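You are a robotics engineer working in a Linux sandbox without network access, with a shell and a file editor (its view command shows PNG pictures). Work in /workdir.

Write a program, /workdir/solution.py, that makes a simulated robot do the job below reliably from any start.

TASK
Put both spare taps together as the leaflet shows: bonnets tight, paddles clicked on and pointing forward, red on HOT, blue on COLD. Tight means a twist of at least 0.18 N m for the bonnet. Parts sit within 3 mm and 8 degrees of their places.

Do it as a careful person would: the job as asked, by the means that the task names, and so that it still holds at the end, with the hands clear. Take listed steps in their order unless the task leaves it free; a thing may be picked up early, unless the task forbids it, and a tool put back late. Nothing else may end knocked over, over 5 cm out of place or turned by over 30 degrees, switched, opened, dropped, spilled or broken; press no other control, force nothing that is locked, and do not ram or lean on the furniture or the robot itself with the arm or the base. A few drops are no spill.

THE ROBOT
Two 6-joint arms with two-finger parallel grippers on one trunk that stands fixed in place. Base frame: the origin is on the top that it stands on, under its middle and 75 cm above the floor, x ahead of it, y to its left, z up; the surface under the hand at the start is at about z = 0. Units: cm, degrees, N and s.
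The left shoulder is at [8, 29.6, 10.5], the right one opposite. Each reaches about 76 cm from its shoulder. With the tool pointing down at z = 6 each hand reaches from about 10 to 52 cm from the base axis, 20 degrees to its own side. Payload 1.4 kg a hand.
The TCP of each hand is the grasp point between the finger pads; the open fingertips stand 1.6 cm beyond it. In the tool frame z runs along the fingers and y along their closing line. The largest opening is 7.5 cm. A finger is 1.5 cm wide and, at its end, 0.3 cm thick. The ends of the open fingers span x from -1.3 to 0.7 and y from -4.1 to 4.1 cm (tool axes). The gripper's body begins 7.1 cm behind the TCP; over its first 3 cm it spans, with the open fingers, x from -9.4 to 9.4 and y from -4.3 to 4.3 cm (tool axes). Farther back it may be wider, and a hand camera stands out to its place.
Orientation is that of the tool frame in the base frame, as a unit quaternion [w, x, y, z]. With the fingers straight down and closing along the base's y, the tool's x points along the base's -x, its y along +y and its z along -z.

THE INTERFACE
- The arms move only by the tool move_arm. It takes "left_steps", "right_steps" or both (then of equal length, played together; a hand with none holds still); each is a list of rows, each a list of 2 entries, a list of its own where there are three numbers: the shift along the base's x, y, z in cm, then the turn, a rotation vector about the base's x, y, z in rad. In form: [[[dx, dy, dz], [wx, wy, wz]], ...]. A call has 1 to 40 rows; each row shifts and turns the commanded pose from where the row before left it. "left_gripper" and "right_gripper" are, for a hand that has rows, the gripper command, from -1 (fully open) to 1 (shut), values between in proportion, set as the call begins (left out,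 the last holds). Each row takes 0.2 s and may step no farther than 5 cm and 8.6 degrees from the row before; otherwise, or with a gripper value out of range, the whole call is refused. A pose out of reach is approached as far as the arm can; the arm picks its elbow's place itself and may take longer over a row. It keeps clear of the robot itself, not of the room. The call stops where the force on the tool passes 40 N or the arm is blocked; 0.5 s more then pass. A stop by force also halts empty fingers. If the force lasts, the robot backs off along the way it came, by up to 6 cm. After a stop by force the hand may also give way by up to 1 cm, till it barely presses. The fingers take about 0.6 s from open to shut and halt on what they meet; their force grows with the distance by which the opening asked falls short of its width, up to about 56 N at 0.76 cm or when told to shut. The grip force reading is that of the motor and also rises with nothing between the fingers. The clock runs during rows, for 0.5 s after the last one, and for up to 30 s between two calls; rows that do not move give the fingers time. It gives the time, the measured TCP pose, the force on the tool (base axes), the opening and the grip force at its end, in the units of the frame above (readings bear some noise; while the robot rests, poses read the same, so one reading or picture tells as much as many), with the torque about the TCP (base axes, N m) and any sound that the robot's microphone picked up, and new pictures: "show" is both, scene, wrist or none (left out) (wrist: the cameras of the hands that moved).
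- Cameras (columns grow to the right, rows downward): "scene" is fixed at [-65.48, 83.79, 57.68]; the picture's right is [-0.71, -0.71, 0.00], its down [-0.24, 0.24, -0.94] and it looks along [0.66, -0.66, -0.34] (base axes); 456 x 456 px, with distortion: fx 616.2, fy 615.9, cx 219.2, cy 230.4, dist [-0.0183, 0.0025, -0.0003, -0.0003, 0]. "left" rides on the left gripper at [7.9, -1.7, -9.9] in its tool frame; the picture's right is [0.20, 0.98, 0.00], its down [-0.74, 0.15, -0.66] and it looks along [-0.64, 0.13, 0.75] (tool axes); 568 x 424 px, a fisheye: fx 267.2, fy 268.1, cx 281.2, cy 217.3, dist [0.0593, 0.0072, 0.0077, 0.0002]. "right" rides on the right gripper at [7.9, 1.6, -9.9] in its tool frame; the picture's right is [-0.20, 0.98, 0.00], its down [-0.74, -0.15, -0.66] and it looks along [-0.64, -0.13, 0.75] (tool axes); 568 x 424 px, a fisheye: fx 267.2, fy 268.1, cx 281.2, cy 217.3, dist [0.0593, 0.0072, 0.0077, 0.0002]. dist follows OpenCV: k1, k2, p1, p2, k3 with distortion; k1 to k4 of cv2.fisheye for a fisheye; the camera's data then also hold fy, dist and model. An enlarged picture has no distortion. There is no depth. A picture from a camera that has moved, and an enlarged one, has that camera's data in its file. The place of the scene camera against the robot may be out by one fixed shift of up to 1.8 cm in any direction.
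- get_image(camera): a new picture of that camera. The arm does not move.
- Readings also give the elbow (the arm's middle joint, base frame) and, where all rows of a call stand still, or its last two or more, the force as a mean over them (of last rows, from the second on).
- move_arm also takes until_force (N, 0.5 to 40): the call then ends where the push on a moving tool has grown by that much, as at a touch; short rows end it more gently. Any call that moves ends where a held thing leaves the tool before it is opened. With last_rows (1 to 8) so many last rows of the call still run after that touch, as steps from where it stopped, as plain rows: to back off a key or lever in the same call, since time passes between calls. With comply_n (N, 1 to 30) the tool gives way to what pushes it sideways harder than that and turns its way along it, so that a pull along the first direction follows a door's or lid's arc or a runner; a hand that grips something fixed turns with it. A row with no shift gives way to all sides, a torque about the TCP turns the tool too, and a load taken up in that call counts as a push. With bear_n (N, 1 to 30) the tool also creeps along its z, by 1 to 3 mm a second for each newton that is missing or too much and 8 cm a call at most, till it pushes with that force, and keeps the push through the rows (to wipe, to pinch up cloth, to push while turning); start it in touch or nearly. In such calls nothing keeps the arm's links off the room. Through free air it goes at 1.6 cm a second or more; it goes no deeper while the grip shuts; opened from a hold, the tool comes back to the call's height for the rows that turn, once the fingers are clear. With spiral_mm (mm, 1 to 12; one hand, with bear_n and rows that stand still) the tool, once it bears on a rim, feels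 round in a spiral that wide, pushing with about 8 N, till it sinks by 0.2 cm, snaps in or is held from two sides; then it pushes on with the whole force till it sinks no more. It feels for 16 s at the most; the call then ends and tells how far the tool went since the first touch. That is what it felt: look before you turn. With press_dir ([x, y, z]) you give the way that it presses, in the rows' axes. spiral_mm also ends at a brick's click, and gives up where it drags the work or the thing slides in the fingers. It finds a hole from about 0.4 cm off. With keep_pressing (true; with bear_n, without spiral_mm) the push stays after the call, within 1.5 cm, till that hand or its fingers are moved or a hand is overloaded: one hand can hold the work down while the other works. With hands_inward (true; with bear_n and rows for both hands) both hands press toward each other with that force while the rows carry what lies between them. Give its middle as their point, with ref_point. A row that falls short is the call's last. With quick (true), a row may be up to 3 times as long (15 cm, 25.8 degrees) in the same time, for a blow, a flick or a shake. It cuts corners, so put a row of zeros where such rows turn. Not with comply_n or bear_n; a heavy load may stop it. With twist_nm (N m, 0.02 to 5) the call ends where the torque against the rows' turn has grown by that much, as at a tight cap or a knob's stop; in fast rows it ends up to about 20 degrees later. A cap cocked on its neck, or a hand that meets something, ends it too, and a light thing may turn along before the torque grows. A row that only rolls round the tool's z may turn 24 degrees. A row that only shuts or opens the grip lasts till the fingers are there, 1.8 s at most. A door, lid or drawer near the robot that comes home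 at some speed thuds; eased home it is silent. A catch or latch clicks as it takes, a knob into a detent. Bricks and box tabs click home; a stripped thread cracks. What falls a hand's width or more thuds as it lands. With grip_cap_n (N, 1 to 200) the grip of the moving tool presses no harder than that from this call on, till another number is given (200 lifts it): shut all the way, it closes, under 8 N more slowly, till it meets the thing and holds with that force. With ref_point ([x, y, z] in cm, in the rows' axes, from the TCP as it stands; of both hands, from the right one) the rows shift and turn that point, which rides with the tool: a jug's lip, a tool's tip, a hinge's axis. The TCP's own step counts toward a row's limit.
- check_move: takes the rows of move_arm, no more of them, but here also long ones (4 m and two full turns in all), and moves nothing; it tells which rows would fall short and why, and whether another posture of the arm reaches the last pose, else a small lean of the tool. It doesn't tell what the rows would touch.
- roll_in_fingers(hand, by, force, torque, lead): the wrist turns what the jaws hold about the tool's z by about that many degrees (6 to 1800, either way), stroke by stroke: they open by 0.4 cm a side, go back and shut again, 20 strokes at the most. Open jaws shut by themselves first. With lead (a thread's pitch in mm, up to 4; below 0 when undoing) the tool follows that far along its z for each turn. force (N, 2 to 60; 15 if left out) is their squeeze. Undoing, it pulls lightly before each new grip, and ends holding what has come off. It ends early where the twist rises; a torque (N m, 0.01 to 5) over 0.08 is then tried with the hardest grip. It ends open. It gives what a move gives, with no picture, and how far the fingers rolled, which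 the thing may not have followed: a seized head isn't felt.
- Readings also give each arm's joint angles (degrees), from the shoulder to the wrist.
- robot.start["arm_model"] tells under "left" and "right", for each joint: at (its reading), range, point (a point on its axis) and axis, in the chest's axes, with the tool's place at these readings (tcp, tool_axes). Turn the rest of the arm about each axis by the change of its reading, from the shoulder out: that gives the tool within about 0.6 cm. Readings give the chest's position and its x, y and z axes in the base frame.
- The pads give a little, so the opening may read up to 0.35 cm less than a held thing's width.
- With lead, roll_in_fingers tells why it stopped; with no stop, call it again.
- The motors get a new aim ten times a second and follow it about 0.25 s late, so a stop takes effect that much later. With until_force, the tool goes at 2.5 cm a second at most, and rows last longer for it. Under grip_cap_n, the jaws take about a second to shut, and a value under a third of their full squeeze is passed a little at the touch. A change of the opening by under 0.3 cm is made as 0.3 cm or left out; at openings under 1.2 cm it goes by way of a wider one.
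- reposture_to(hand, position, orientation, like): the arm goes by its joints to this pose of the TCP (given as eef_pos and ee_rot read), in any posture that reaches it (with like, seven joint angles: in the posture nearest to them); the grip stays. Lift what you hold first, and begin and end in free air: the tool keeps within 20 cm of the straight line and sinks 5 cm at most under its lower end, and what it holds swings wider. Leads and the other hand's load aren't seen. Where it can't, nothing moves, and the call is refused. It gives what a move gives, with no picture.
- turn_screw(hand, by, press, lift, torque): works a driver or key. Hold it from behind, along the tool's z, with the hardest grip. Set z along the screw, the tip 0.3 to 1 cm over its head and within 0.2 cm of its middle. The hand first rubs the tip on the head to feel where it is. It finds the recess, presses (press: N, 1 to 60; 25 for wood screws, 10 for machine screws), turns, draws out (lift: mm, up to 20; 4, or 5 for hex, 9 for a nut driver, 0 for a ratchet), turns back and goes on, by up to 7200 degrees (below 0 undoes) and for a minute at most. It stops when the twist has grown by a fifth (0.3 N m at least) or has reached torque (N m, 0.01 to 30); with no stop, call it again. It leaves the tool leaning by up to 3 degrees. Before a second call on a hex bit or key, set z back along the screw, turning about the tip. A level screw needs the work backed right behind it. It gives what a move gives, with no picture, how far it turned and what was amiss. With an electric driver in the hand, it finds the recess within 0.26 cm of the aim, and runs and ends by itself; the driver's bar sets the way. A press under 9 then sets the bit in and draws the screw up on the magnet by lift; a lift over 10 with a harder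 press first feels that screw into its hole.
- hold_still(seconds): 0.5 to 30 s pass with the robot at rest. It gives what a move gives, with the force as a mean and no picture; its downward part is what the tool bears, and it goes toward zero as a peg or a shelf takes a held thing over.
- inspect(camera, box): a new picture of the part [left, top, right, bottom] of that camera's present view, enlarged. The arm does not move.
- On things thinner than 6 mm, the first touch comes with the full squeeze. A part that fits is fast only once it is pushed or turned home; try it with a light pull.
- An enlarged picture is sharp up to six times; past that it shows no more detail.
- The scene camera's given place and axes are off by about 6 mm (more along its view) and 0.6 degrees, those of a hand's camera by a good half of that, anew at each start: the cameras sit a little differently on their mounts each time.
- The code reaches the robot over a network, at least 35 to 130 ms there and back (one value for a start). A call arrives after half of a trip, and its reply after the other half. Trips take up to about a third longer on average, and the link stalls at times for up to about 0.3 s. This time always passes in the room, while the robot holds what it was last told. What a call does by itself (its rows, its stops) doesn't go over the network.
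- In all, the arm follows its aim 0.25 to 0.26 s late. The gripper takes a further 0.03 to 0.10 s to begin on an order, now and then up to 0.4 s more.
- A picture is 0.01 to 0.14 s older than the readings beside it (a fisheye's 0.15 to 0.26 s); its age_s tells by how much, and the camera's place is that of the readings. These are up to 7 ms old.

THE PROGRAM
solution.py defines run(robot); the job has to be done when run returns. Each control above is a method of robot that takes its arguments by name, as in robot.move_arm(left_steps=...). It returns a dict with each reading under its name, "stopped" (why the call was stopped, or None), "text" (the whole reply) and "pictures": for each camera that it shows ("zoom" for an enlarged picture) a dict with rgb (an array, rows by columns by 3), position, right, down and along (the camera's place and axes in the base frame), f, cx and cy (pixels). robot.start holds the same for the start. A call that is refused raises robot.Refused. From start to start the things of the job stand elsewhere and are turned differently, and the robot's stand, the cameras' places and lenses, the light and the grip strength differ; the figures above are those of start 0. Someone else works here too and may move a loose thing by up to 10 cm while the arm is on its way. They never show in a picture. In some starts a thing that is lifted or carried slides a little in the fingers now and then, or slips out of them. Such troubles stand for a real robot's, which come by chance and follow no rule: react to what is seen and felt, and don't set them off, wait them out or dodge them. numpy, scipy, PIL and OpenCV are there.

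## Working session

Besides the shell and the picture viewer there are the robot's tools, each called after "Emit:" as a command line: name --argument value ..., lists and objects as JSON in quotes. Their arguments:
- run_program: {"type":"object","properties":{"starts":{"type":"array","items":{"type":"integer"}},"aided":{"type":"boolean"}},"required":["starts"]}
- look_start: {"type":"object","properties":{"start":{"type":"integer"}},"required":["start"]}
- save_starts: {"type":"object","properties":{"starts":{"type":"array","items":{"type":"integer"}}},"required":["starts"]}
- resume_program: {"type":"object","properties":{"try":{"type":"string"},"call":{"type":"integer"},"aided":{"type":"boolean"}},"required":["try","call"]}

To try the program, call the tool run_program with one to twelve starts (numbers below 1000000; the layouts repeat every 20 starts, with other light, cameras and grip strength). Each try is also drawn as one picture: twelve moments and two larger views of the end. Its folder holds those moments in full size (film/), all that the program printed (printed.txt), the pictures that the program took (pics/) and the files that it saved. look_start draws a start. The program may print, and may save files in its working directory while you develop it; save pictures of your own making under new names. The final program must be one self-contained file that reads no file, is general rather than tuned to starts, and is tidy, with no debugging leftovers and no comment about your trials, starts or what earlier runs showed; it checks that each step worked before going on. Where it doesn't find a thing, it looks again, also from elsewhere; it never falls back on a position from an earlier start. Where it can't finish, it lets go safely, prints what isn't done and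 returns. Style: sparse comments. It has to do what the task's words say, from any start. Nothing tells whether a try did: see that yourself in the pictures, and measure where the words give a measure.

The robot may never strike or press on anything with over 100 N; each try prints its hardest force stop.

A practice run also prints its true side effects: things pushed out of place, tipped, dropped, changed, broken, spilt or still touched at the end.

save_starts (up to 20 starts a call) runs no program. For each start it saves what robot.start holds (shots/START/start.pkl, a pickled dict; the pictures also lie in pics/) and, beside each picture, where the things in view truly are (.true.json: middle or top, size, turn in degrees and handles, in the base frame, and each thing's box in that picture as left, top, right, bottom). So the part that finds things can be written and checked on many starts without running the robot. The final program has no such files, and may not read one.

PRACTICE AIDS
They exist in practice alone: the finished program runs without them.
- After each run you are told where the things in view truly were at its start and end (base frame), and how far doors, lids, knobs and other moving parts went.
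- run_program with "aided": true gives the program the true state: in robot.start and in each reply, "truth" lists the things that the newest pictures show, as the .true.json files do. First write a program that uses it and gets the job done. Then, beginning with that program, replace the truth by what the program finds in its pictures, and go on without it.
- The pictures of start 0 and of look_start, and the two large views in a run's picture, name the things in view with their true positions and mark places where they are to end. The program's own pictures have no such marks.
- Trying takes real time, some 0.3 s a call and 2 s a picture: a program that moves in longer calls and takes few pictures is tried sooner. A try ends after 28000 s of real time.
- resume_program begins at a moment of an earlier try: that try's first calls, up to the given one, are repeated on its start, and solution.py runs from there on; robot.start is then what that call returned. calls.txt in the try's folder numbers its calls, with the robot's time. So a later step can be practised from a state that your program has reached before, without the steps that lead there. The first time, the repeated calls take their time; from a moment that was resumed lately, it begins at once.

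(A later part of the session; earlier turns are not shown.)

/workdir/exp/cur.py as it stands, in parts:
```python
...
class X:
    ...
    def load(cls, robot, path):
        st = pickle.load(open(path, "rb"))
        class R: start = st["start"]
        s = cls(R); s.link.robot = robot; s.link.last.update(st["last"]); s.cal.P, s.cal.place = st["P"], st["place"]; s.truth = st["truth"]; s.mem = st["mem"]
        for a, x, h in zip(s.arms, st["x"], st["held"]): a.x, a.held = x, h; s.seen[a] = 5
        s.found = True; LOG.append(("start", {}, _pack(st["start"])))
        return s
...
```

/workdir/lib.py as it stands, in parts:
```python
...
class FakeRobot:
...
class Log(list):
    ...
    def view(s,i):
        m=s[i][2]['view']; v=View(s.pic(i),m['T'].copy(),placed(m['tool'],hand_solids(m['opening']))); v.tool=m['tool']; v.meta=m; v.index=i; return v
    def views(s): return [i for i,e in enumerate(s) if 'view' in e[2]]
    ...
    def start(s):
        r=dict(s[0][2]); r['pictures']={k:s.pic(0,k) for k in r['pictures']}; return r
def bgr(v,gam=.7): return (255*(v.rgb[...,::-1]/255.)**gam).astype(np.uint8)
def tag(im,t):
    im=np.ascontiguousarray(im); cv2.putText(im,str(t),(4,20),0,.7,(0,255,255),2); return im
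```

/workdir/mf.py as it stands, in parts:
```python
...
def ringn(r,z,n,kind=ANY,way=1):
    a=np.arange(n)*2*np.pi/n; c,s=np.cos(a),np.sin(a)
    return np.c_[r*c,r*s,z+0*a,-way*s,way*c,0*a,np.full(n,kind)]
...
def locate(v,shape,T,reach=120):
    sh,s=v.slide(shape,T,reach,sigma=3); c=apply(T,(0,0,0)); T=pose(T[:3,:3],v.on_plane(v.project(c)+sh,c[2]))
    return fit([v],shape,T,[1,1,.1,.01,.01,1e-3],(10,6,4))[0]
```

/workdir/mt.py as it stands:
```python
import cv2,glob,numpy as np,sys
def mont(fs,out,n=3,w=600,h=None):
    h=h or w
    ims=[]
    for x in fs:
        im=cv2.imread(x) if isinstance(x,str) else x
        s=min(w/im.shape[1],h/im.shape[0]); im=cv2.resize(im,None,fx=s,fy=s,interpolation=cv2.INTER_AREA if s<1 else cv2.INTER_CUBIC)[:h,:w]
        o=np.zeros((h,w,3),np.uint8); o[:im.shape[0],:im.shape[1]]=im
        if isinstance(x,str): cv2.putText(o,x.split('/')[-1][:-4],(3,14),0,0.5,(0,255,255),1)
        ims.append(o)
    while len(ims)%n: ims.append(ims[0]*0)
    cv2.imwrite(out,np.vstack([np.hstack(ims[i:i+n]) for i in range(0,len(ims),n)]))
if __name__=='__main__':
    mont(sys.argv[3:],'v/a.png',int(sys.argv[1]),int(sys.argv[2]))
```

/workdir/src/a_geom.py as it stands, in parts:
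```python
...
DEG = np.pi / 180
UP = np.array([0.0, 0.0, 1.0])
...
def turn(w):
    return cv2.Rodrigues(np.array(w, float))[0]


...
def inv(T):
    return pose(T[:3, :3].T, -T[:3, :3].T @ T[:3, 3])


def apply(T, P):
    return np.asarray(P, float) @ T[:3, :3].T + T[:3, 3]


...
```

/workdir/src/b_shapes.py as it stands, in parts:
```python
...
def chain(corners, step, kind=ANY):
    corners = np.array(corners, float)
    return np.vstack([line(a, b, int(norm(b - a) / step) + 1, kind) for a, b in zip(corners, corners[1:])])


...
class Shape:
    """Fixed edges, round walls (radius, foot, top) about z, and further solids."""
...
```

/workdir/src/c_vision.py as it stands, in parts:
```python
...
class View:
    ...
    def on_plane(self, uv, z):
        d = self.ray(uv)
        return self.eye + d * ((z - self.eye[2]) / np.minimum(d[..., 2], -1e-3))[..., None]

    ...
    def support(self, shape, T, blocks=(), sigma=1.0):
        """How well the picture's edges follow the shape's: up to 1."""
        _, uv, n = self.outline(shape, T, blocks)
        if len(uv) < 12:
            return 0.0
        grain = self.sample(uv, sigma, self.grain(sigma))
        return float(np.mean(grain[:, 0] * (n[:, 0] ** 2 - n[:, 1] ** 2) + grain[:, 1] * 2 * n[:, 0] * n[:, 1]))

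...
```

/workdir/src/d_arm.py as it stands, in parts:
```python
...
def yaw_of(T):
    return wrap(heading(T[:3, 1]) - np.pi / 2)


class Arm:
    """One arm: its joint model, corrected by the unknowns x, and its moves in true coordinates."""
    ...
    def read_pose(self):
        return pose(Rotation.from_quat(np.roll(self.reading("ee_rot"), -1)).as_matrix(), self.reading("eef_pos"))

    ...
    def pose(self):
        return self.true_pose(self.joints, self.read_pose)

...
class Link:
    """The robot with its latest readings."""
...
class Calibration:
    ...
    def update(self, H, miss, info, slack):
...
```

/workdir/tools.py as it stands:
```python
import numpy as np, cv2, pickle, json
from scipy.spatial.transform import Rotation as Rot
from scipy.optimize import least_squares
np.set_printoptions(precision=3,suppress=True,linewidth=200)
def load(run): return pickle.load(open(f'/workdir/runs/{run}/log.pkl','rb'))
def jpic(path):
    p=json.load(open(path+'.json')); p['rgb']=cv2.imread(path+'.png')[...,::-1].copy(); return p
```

```bash
cd /workdir; cut -c1-200 runs/015_start24/printed.txt | head -30
```

```text
turned 9.321041648066158 [([28.3, -3.0, 7.3], 29.0, 0)] stopped in row 6 (right hand): the torque grew by the amount asked; the commanded pose is now the measured one
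turned 5.847469363623183 [([28.3, -3.0, 7.3], 23.0, 0)] stopped in row 4 (right hand): the torque grew by the amount asked; the commanded pose is now the measured one
right holder 0.91 [-0.151  0.717 -1.012] [-0.142  0.311  0.076] [28.72  -7.649 -0.023]
red paddle 9 [ 31.822 -33.809   0.505] 0.92 in hand [ 0.417 -0.451 10.863]
red paddle 3.0 [ 31.761 -33.75    0.473] 0.93 in hand [ 0.086 -0.12   4.972]
red paddle 0 [ 31.775 -33.765   0.51 ] 0.88 in hand [ 0.007 -0.075  1.834]
grip right t 307.7 [ 31.9   -33.791   2.347] lean [0.138 0.141] F [0.1, 0.0, 0.5] M [0.03, 0.0, -0.04] open 1.68 42.4 None
   held [ 0.134 -0.017  1.662] [1.31  0.336] 0.88
right holder 0.91 [-0.757 -0.936  0.076] [ 0.293 -0.24   0.253] [28.708 -7.657 -0.023]
bonnet [28.633 -2.545  6.222] 0.7591726728134881
stem [28.668 -2.507  5.734] 0.9081953781064745
checkpoint paddle time 320.5 calls 32
down right t 321.9 [28.883 -2.53  11.949] lean [-0.958  0.797] F [0.4, 0.2, 0.4] M [-0.03, 0.02, -0.03] open 1.68 42.0 None
      part at [28.721 -2.524 10.289]
[([26.2, -2.8, 11.1], -90.0, 1)]
down right t 323.0 [28.861 -2.561 11.7  ] lean [-1.071  0.686] F [1.0, 1.6, 0.9] M [0.01, -0.01, -0.01] open 1.68 42.7 None
      part at [28.696 -2.558 10.041]
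[([26.2, -2.9, 10.8], -90.0, 1)]
down right t 324.2 [28.817 -2.617 11.488] lean [-1.188  0.58 ] F [0.7, 1.7, 0.8] M [-0.04, 0.0, -0.01] open 1.68 41.9 None
      part at [28.649 -2.617  9.829]
[([26.2, -2.9, 10.6], -90.0, 0)]
down right t 325.5 [28.843 -2.631 11.127] lean [-0.961  0.695] F [0.2, 0.1, -0.2] M [0.01, 0.01, -0.01] open 1.68 42.5 None
      part at [28.682 -2.628  9.467]
[([26.2, -2.9, 10.2], -90.0, 1)]
down right t 326.7 [28.855 -2.585 10.964] lean [-0.954  0.689] F [-0.3, -2.2, 0.4] M [0.01, -0.01, 0.01] open 1.68 42.1 None
      part at [28.694 -2.583  9.304]
[([26.3, -2.9, 10.1], -90.0, 1)]
down right t 327.9 [28.784 -2.595 10.679] lean [-1.068  0.579] F [0.4, 0.3, 0.4] M [0.01, -0.02, 0.03] open 1.68 42.1 None
      part at [28.619 -2.595  9.02 ]
[([26.2, -2.9, 9.8], -90.0, 1)]
```

```bash
cd /workdir; rm -f v/a.png; python3 - <<'EOF'
from lib import *
L=Log('015'); ii=[i for i in L.views() if L[i][0]=='inspect']; g=[i for i in L.views() if L[i][0]!='inspect']
mont([tag(bgr(L.view(i)),i) for i in (ii[0],ii[4],ii[5],g[-1],ii[6],ii[7])],'v/a.png',3,450)
print([ (k,v) for e in L for k,v in e[2].items() if 'heard' in k or 'sound' in k])
print([e[2]['text'] for e in L if 'heard' in e[2].get('text','')][0])
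EOF
```

```text
[('heard', 'snap')]
time_s: 332.6
left_eef_pos: [26.16, 29.95, 13.89]
left_ee_rot: [0.003, 0.0, 1.0, -0.001]
left_contact_force: [0.2, 0.4, 0.0]
left_mean force: [-0.09, -0.26, 0.24]
left_wrist_torque: [0.01, -0.01, -0.01]
left_opening: 7.5
left_finger_force: 0.0
left_joint angles: [0.1, -6.0, 0.0, 107.1, 78.6, 89.9, 0.0]
left_elbow: [5.29, 30.03, 36.79]
right_eef_pos: [27.76, -1.71, 10.47]
right_ee_rot: [0.011, -0.003, 0.999, 0.039]
right_contact_force: [1.5, 0.5, 13.1]
right_mean force: [2.43, -0.19, 13.23]
right_wrist_torque: [-0.2, 0.0, -0.02]
right_opening: 1.68
right_finger_force: 42.2
right_joint angles: [46.3, 21.3, 0.0, 83.8, 70.8, 87.8, 46.0]
right_elbow: [14.0, -21.61, 35.1]
right joints allow a turn about the tool's z of: [70.0, -170.0]
chest position: [0.0, -0.0, 10.51]
chest axes: [[1.0, 0.0, 0.0001], [0.0, 1.0, 0.0], [-0.0001, 0.0, 1.0]]
heard: snap
```

View /workdir/v/a.png

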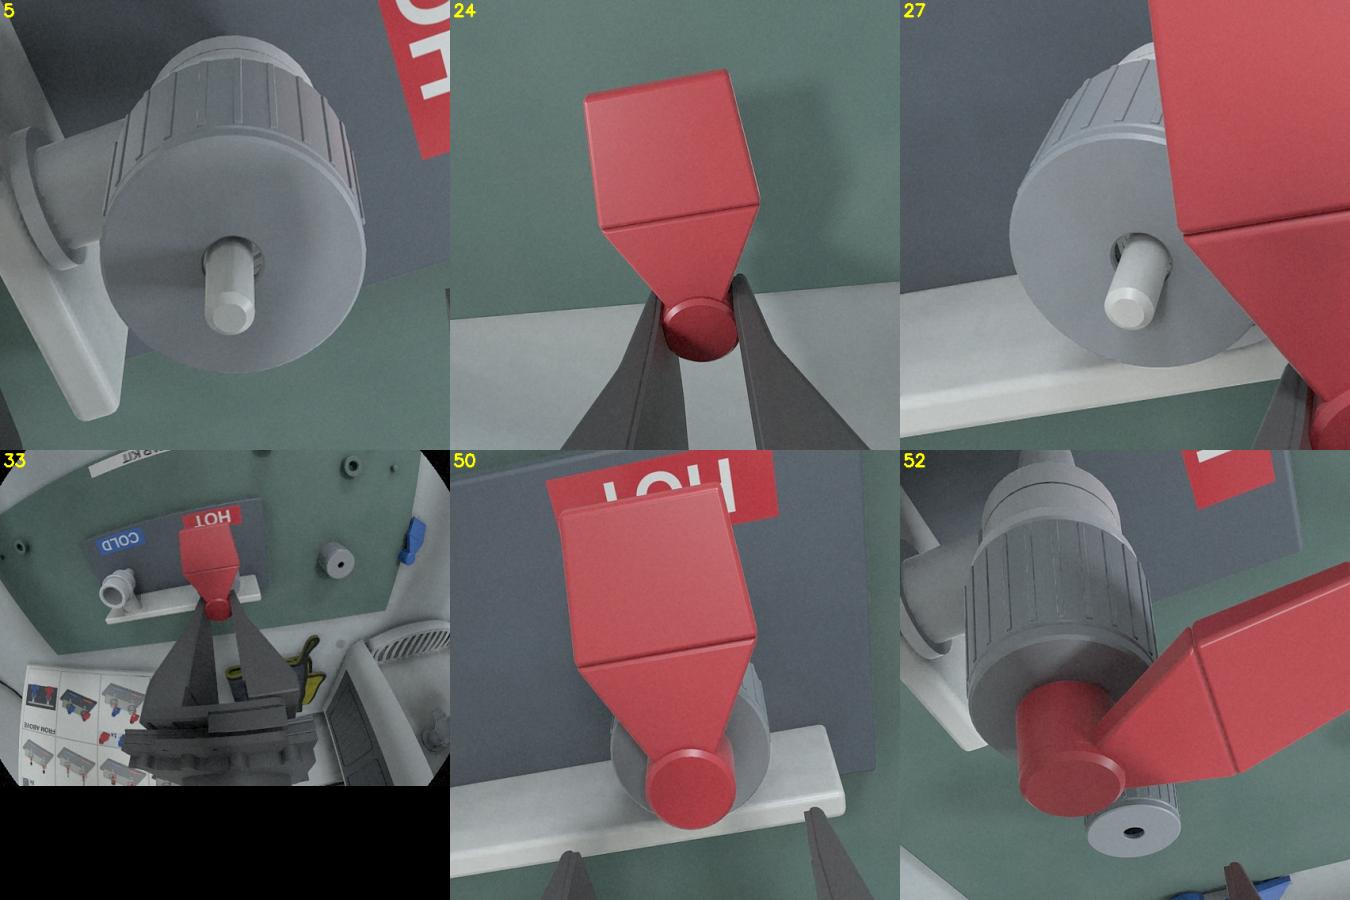

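```bash
cd /workdir; cat > t10.py <<'EOF'
from mf import *
import json
# sockets and pegs, from the survey zooms
sock=Shape([ringn(1.0,.9,50),ringn(.5,.85,26),ringn(1.0,0.02,50)],[(1.0,0.02,.85)]); peg=Shape([ringn(.3,.8,16),ringn(.3,0.02,16)],[(.3,.02,.8)])
L=Log('008_start1'); H=pose(turn(-.002*UP),(28.26,1.8,0))
for i,shape,uv in ((8,sock,(72,192)),(8,peg,(157,127)),(28,sock,(163,150)),(28,peg,(63,148))):
    v=L.view(i); c=v.on_plane(np.array(uv)*568/400,1.2); T=locate(v,shape,pose(p=(c[0],c[1],.55)),10); print(apply(inv(H),T[:3,3]),v.support(shape,T))
L=Log('008_start4'); r=[e[2] for e in L if e[0]=='move_arm'][-1]; link=Link(FakeRobot(L.start())); a=Arm(link,'left'); link.last.update(r)
print(a.read_pose[:3,3],yaw_of(a.read_pose)/DEG,a.joints/DEG,'\n',a.chain(a.joints)[2])
for s in range(20):
    th={}
    for f in glob.glob(f'shots/{s}/pics/*.true.json'):
        for t in json.load(open(f))['things']: th[(t['name'],tuple(t['centre']))]=t
    hy=[c[1] for n,c in th if n=='tap holder'][0]; out=[]
    for (n,c),t in th.items():
        if n in('seal cup','valve stem','spring','bonnet','red paddle','blue paddle'):
            d=[np.hypot(c[0]-6,c[1]-y) for y in (30,-30)]
            if min(d)<16 or c[0]>35.5 or min(d)>38: out.append(f"{n.split()[-1]}({c[0]},{c[1]}) r={min(d):.1f}")
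    print(s,hy,len([1 for n,c in th if n in('seal cup','valve stem','spring','bonnet','red paddle','blue paddle')]),'; '.join(out))
EOF
python3 t10.py
```

```text
[-8.135 18.925  0.486] 0.7077522626928827
[-8.374 24.297  0.538] 0.40409967556575227
[ -7.424 -19.339   0.446] 0.857185971251424
[ -7.477 -24.853   0.541] 0.7030197112945085
[30.76 22.69 10.48] 17.94686299963369 [ 11.2   5.2 103.8  70.9  89.2  29.2] 
 [[ 6.01  30.01   6.4  ]
 [ 7.972 29.616 10.49 ]
 [10.322 29.156 36.785]
 [34.956 24.279 34.478]
 [38.842 23.511 27.087]
 [34.97  24.225 23.548]]
0 2.0 10 stem(17.2,34.0) r=11.9
1 2.0 10 stem(15.5,22.0) r=12.4
2 -8.0 9 stem(16.9,24.3) r=12.3
3 -8.0 10 stem(39.7,24.4) r=34.2
4 -8.0 9 stem(18.3,25.9) r=13.0
5 2.0 10 spring(16.5,-18.6) r=15.5
6 -8.0 10 stem(18.1,-21.7) r=14.7; paddle(19.7,-30.5) r=13.7
7 2.0 10 spring(16.9,36.9) r=12.9; stem(19.4,-23.2) r=15.0
8 -8.0 10 spring(19.5,-30.4) r=13.5
9 -8.0 9 
10 2.0 10 
11 2.0 10 stem(17.1,29.9) r=11.1; paddle(18.9,-22.8) r=14.8
12 -13.0 10 spring(38.8,20.3) r=34.2; cup(19.5,-38.4) r=15.9
13 -8.0 9 
14 -23.0 8 
15 -23.0 10 cup(19.1,-20.9) r=16.0; stem(20.4,-33.3) r=14.8
16 2.0 10 stem(18.8,-23.2) r=14.5; paddle(20.6,33.4) r=15.0
17 -8.0 10 stem(17.7,21.5) r=14.5
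18 12.0 9 cup(17.0,21.7) r=13.8
19 -8.0 10 spring(17.4,-33.2) r=11.8; paddle(15.4,24.6) r=10.8
```

```bash
cd /workdir; ls runs/008_start4/film; rm -f v/a.png; python3 - <<'EOF'
import cv2,glob,numpy as np
from mt import mont
fs=sorted(glob.glob('runs/008_start4/film/*'))
def crop(f,b): 
    im=cv2.imread(f); im=(255*(im/255.)**.55).astype(np.uint8); h=im.shape[0]/456; return im[int(b[1]*h):int(b[3]*h),int(b[0]*h):int(b[2]*h)]
mont([crop(fs[6],(0,0,380,380)),crop(fs[11],(0,0,380,380))],'v/a.png',2,700)
EOF
```

```text
00_0s.png
01_13s.png
02_34s.png
03_45s.png
04_63s.png
05_75s.png
06_93s.png
07_106s.png
08_129s.png
09_146s.png
10_181s.png
11_201s.png
```

```bash
cd /workdir; ls; wc -l src/* exp/* *.py; cat src/a_geom.py src/b_shapes.py
```

```text
base0.py
build.py
dev.py
exp
lib.py
mf.py
mt.py
old
pics
runs
sh.py
shots
shz.py
solution.py
src
start0
survey.py
t10.py
t3.py
t4.py
t5.py
t6.py
t7.py
t8.py
t9.py
tools.py
v
   118 src/a_geom.py
   118 src/b_shapes.py
   188 src/c_vision.py
   287 src/d_arm.py
   103 exp/common.py
   128 exp/cur.py
    22 exp/e1_.py
    26 exp/e2_.py
    13 exp/e3_.py
    20 exp/e4_.py
    23 exp/e5_.py
    21 exp/e6_.py
    12 exp/e7_.py
    25 exp/e8_.py
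    42 base0.py
     7 build.py
    40 dev.py
    30 lib.py
    36 mf.py
    14 mt.py
     7 sh.py
     7 shz.py
   883 solution.py
    13 survey.py
    19 t10.py
    20 t3.py
    13 t4.py
    38 t5.py
    24 t6.py
    20 t7.py
    24 t8.py
    18 t9.py
     7 tools.py
  2366 total
"""Puts the two spare taps together: cups, stems, springs, bonnets, paddles. Units: cm, N, rad."""
import itertools

import cv2
import numpy as np
from scipy.spatial import ConvexHull
from scipy.spatial.transform import Rotation

DEG = np.pi / 180
UP = np.array([0.0, 0.0, 1.0])
DOWN = np.diag([-1.0, 1.0, -1.0])
SIDE = {"left": 1, "right": -1}


class Trouble(Exception):
    """A step did not work; it may be tried again."""


# ---------------------------------------------------------------- geometry

def norm(v):
    return np.linalg.norm(v, axis=-1)


def unit(v):
    v = np.asarray(v, float)
    return v / np.maximum(norm(v), 1e-12)[..., None]


def wrap(a):
    return (a + np.pi) % (2 * np.pi) - np.pi


def turn(w):
    return cv2.Rodrigues(np.array(w, float))[0]


def rotvec(R):
    return Rotation.from_matrix(R).as_rotvec()


def pose(R=None, p=(0, 0, 0)):
    T = np.eye(4)
    if R is not None:
        T[:3, :3] = R
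    T[:3, 3] = p
    return T


def inv(T):
    return pose(T[:3, :3].T, -T[:3, :3].T @ T[:3, 3])


def apply(T, P):
    return np.asarray(P, float) @ T[:3, :3].T + T[:3, 3]


def shifted(T, d):
    return pose(T[:3, :3], T[:3, 3] + d)


def nudged(T, x):
    return T @ pose(turn(x[3:]), x[:3])


def gap(A, B):
    """The x for which nudged(A, x) is B."""
    D = inv(A) @ B
    return np.r_[D[:3, 3], rotvec(D[:3, :3])]


def heading(v):
    return np.arctan2(v[1], v[0])


def angle(a, b):
    return np.arccos(np.clip(unit(a) @ unit(b), -1, 1))


def align(a, b):
    """The smallest rotation that takes direction a to b."""
    return turn(unit(np.cross(a, b)) * angle(a, b))


def hull(points):
    """A convex solid as rows of face planes."""
    return np.unique(np.round(ConvexHull(points).equations, 6), axis=0)


def box(x0, x1, y0, y1, z0, z1):
    return hull(list(itertools.product((x0, x1), (y0, y1), (z0, z1))))


def cylinder(r, z0, z1, x=0.0, y=0.0):
    a = np.arange(20) * np.pi / 10
    wall = np.c_[np.cos(a), np.sin(a), 0 * a, -r * 0.99 - x * np.cos(a) - y * np.sin(a)]
    return np.vstack([wall, [0, 0, 1, -z1], [0, 0, -1, z0]])


def placed(T, solids):
    back = inv(T)
    return [s @ back for s in solids]


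def clearance(points, solids):
    return min(((points @ s[:, :3].T + s[:, 3]).max(1).min() for s in solids), default=99.0)


def hidden(points, eye, solids, grow):
    """Which points have a solid, grown by a margin, between them and the eye."""
    out = np.zeros(len(points), bool)
    for s in solids:
        a = points @ s[:, :3].T + s[:, 3] - grow
        b = s[:, :3] @ eye + s[:, 3] - grow
        t = a / np.where(np.abs(a - b) < 1e-9, 1e-9, a - b)
        out |= np.where(b <= a, t, 0).max(1).clip(0) < np.where(b > a, t, 1).min(1).clip(None, 1)
    return out


# ---------------------------------------------------------------- shapes
# An edge sample is a row of point, tangent and kind. Except for ANY, the side
# that is brighter, redder or bluer lies to the left of the tangent.

LIGHT, RED, BLUE, ANY = range(4)


def line(a, b, n, kind=ANY):
    a, b = np.array(a, float), np.array(b, float)
    t = 0.04 + 0.92 * (np.arange(n) + 0.5) / n
    return np.c_[a + t[:, None] * (b - a), np.tile(unit(b - a), (n, 1)), np.full(n, kind)]


def chain(corners, step, kind=ANY):
    corners = np.array(corners, float)
    return np.vstack([line(a, b, int(norm(b - a) / step) + 1, kind) for a, b in zip(corners, corners[1:])])


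def rectangle(x0, x1, y0, y1, z, step, kind):
    return chain([(x0, y0, z), (x1, y0, z), (x1, y1, z), (x0, y1, z), (x0, y0, z)], step, kind)


def ring(r, z, step=0.12, kind=ANY, way=1):
    n = int(2 * np.pi * r / step)
    a = np.arange(n) * 2 * np.pi / n
    c, s = np.cos(a), np.sin(a)
    return np.c_[r * c, r * s, z + 0 * a, -way * s, way * c, 0 * a, np.full(n, kind)]


def moved(T, edges):
    return np.c_[apply(T, edges[:, :3]), edges[:, 3:6] @ T[:3, :3].T, edges[:, 6]]


class Shape:
    """Fixed edges, round walls (radius, foot, top) about z, and further solids."""

    def __init__(self, edges, walls=(), solids=()):
        self.fixed = np.vstack(edges)
        self.walls = walls
        self.solids = [cylinder(*w) for w in walls] + list(solids)

    def edges(self, eye):
        found = [self.fixed]
        far = np.hypot(eye[0], eye[1])
        for r, z0, z1 in self.walls:
            if far > 1.5 * r:
                for a in heading(eye) + np.array([1, -1]) * np.arccos(r / far):
                    x, y = r * np.cos(a), r * np.sin(a)
                    found.append(chain([(x, y, z0), (x, y, z1)], 0.12))
        found = np.vstack(found)
        return found[~hidden(found[:, :3], eye, self.solids, -0.025)]


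def round_shape(rings, walls):
    return Shape([ring(*r) for r in rings], walls)


BOARD_TOP = 0.5
RIM = 7.12
TAPS = {"HOT": np.array([-0.215, 5.0, 0]), "COLD": np.array([-0.215, -5.0, 0])}
HOLDER_SOLIDS = [box(-5, 5, -10, 10, 0, 1.7), box(2.9, 3.8, -8.5, 8.5, 0, 5.85)] + [
    solid for x, y, _ in TAPS.values()
    for solid in (cylinder(1.35, 4.2, RIM, x, y), cylinder(1.65, 5.75, 6.05, x, y),
                  cylinder(0.55, 2.6, 4.2, x, y), box(x, 3, y - 0.7, y + 0.7, 4.2, 5.6))]
LABELS = np.vstack([rectangle(-4.586, -2.757, 2.188, 7.802, 1.66, 0.35, RED),
                    rectangle(-4.586, -2.757, -7.802, -2.188, 1.66, 0.35, BLUE),
                    line((3.737, -8, 5.8), (3.737, 8, 5.8), 30, LIGHT)])
BOARD = np.vstack([rectangle(-12.45, 12.45, 28.885, -28.885, BOARD_TOP, 0.9, LIGHT),
                   rectangle(-12.067, -10.844, -6.023, 6.023, BOARD_TOP, 0.6, LIGHT)])
BORE = ring(0.992, 7.046, 0.2, LIGHT, -1)

FINGER = np.array([(0.70, 0.30, 1.35), (0.74, 0.757, -1.31), (0.78, 2.22, -4.85),
                   (0.65, 0.0, 1.45), (-0.58, -0.035, 1.26), (-4.31, 0.15, -3.06)])
FINGER_PARTS = [
    [(0.66, 0, 1.55), (0.68, 0.28, 1.55), (-0.56, 0, 1.55), (-0.56, 0.28, 1.55),
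     (0.74, 0.03, -1.3), (0.74, 0.76, -1.3), (-2.85, 0.08, -1.3), (-2.85, 0.6, -1.3)],
    [(0.74, 0.03, -1.3), (0.74, 0.76, -1.3), (-2.85, 0.08, -1.3), (-2.85, 0.6, -1.3),
     (0.78, 0.2, -4.85), (0.78, 2.22, -4.85), (-6.2, 0.2, -4.85), (-6.2, 1.2, -4.85)],
    [(0.8, 0.2, -4.85), (0.8, 2.3, -4.85), (-6.2, 0.2, -4.0), (-9.4, 0.2, -4.85), (-9.4, 0.8, -4.85),
     (0.8, 0.2, -7.1), (0.8, 2.3, -7.1), (-9.4, 0.2, -6), (-9.4, 0.8, -6)]]
FINGER_SOLIDS = {s: [hull(np.array(p) * [1, s, 1]) for p in FINGER_PARTS] for s in (1, -1)}
PALM = box(-9.4, 1.1, -4.5, 4.5, -10, -5.8)


def hand_solids(opening):
    return [PALM] + [solid for s in (1, -1) for solid in placed(pose(p=(0, s * opening / 2, 0)), FINGER_SOLIDS[s])]


def finger_outline(opening):
    """The outline of the open fingers as the hand's own camera sees it."""
    found = []
    for s in (1, -1):
        tip, kink, root, pad, heel, back = (FINGER + [0, opening / 2, 0]) * [1, s, 1]
        for corners in ((tip, kink, root), (back, heel, pad)):
            found.append(chain(corners[::s], 0.12, LIGHT))
        found.append(line(*[pad + [0, s * 0.02, 0], pad + [0, s * 0.08, 0]][::s], 4, LIGHT))
    return Shape(found)



def paddle_shape():
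    top = np.array([(0.6, -0.6, 1.38), (2.6, -1.7, 1.0), (4.99, -1.385, 0.43),
                    (4.99, 1.385, 0.43), (2.6, 1.7, 1.0), (0.6, 0.6, 1.38)])
    low = top - 0.37 * UP
    edges = [ring(0.9, 0.108), ring(0.9, 1.5), ring(0.8, 1.6), chain(top, 0.14), chain(low, 0.14), chain(top[[1, 4]], 0.2)]
    return Shape(edges, [(0.9, 0.108, 1.5)], [hull(np.vstack([top[i], low[i]])) for i in ([0, 1, 4, 5], [1, 2, 3, 4])])


CUP = round_shape([(0.955, 0.143), (0.955, 0.54), (0.955, 1.907), (0.905, 1.966), (0.62, 1.966), (0.497, 1.84)],
                  [(0.955, 0.143, 1.84)])
STEM = round_shape([(0.85, 1.09), (0.85, 1.337), (0.3, 4.29), (0.2, 4.395), (0.46, 0.03)],
                   [(0.85, 1.09, 1.337), (0.3, 1.337, 4.29), (0.46, 0.03, 1.09)])
SPRING = round_shape([(0.595, 0.128), (0.595, 1.35), (0.5, 1.4)], [(0.595, 0.128, 1.35)])
BONNET = round_shape([(1.69, 0.02), (1.695, 2.55), (1.645, 2.61), (0.373, 2.575)], [(1.69, 0.02, 2.55)])
PADDLE = paddle_shape()
TAP = round_shape([(0.991, 7.0), (1.114, RIM), (1.296, RIM), (1.348, 7.07), (1.544, 5.926), (1.597, 5.876),
                   (1.597, 5.675), (1.346, 4.234)], [(1.348, 5.926, 7.0), (1.597, 5.675, 5.876), (1.346, 4.234, 5.675)])
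```

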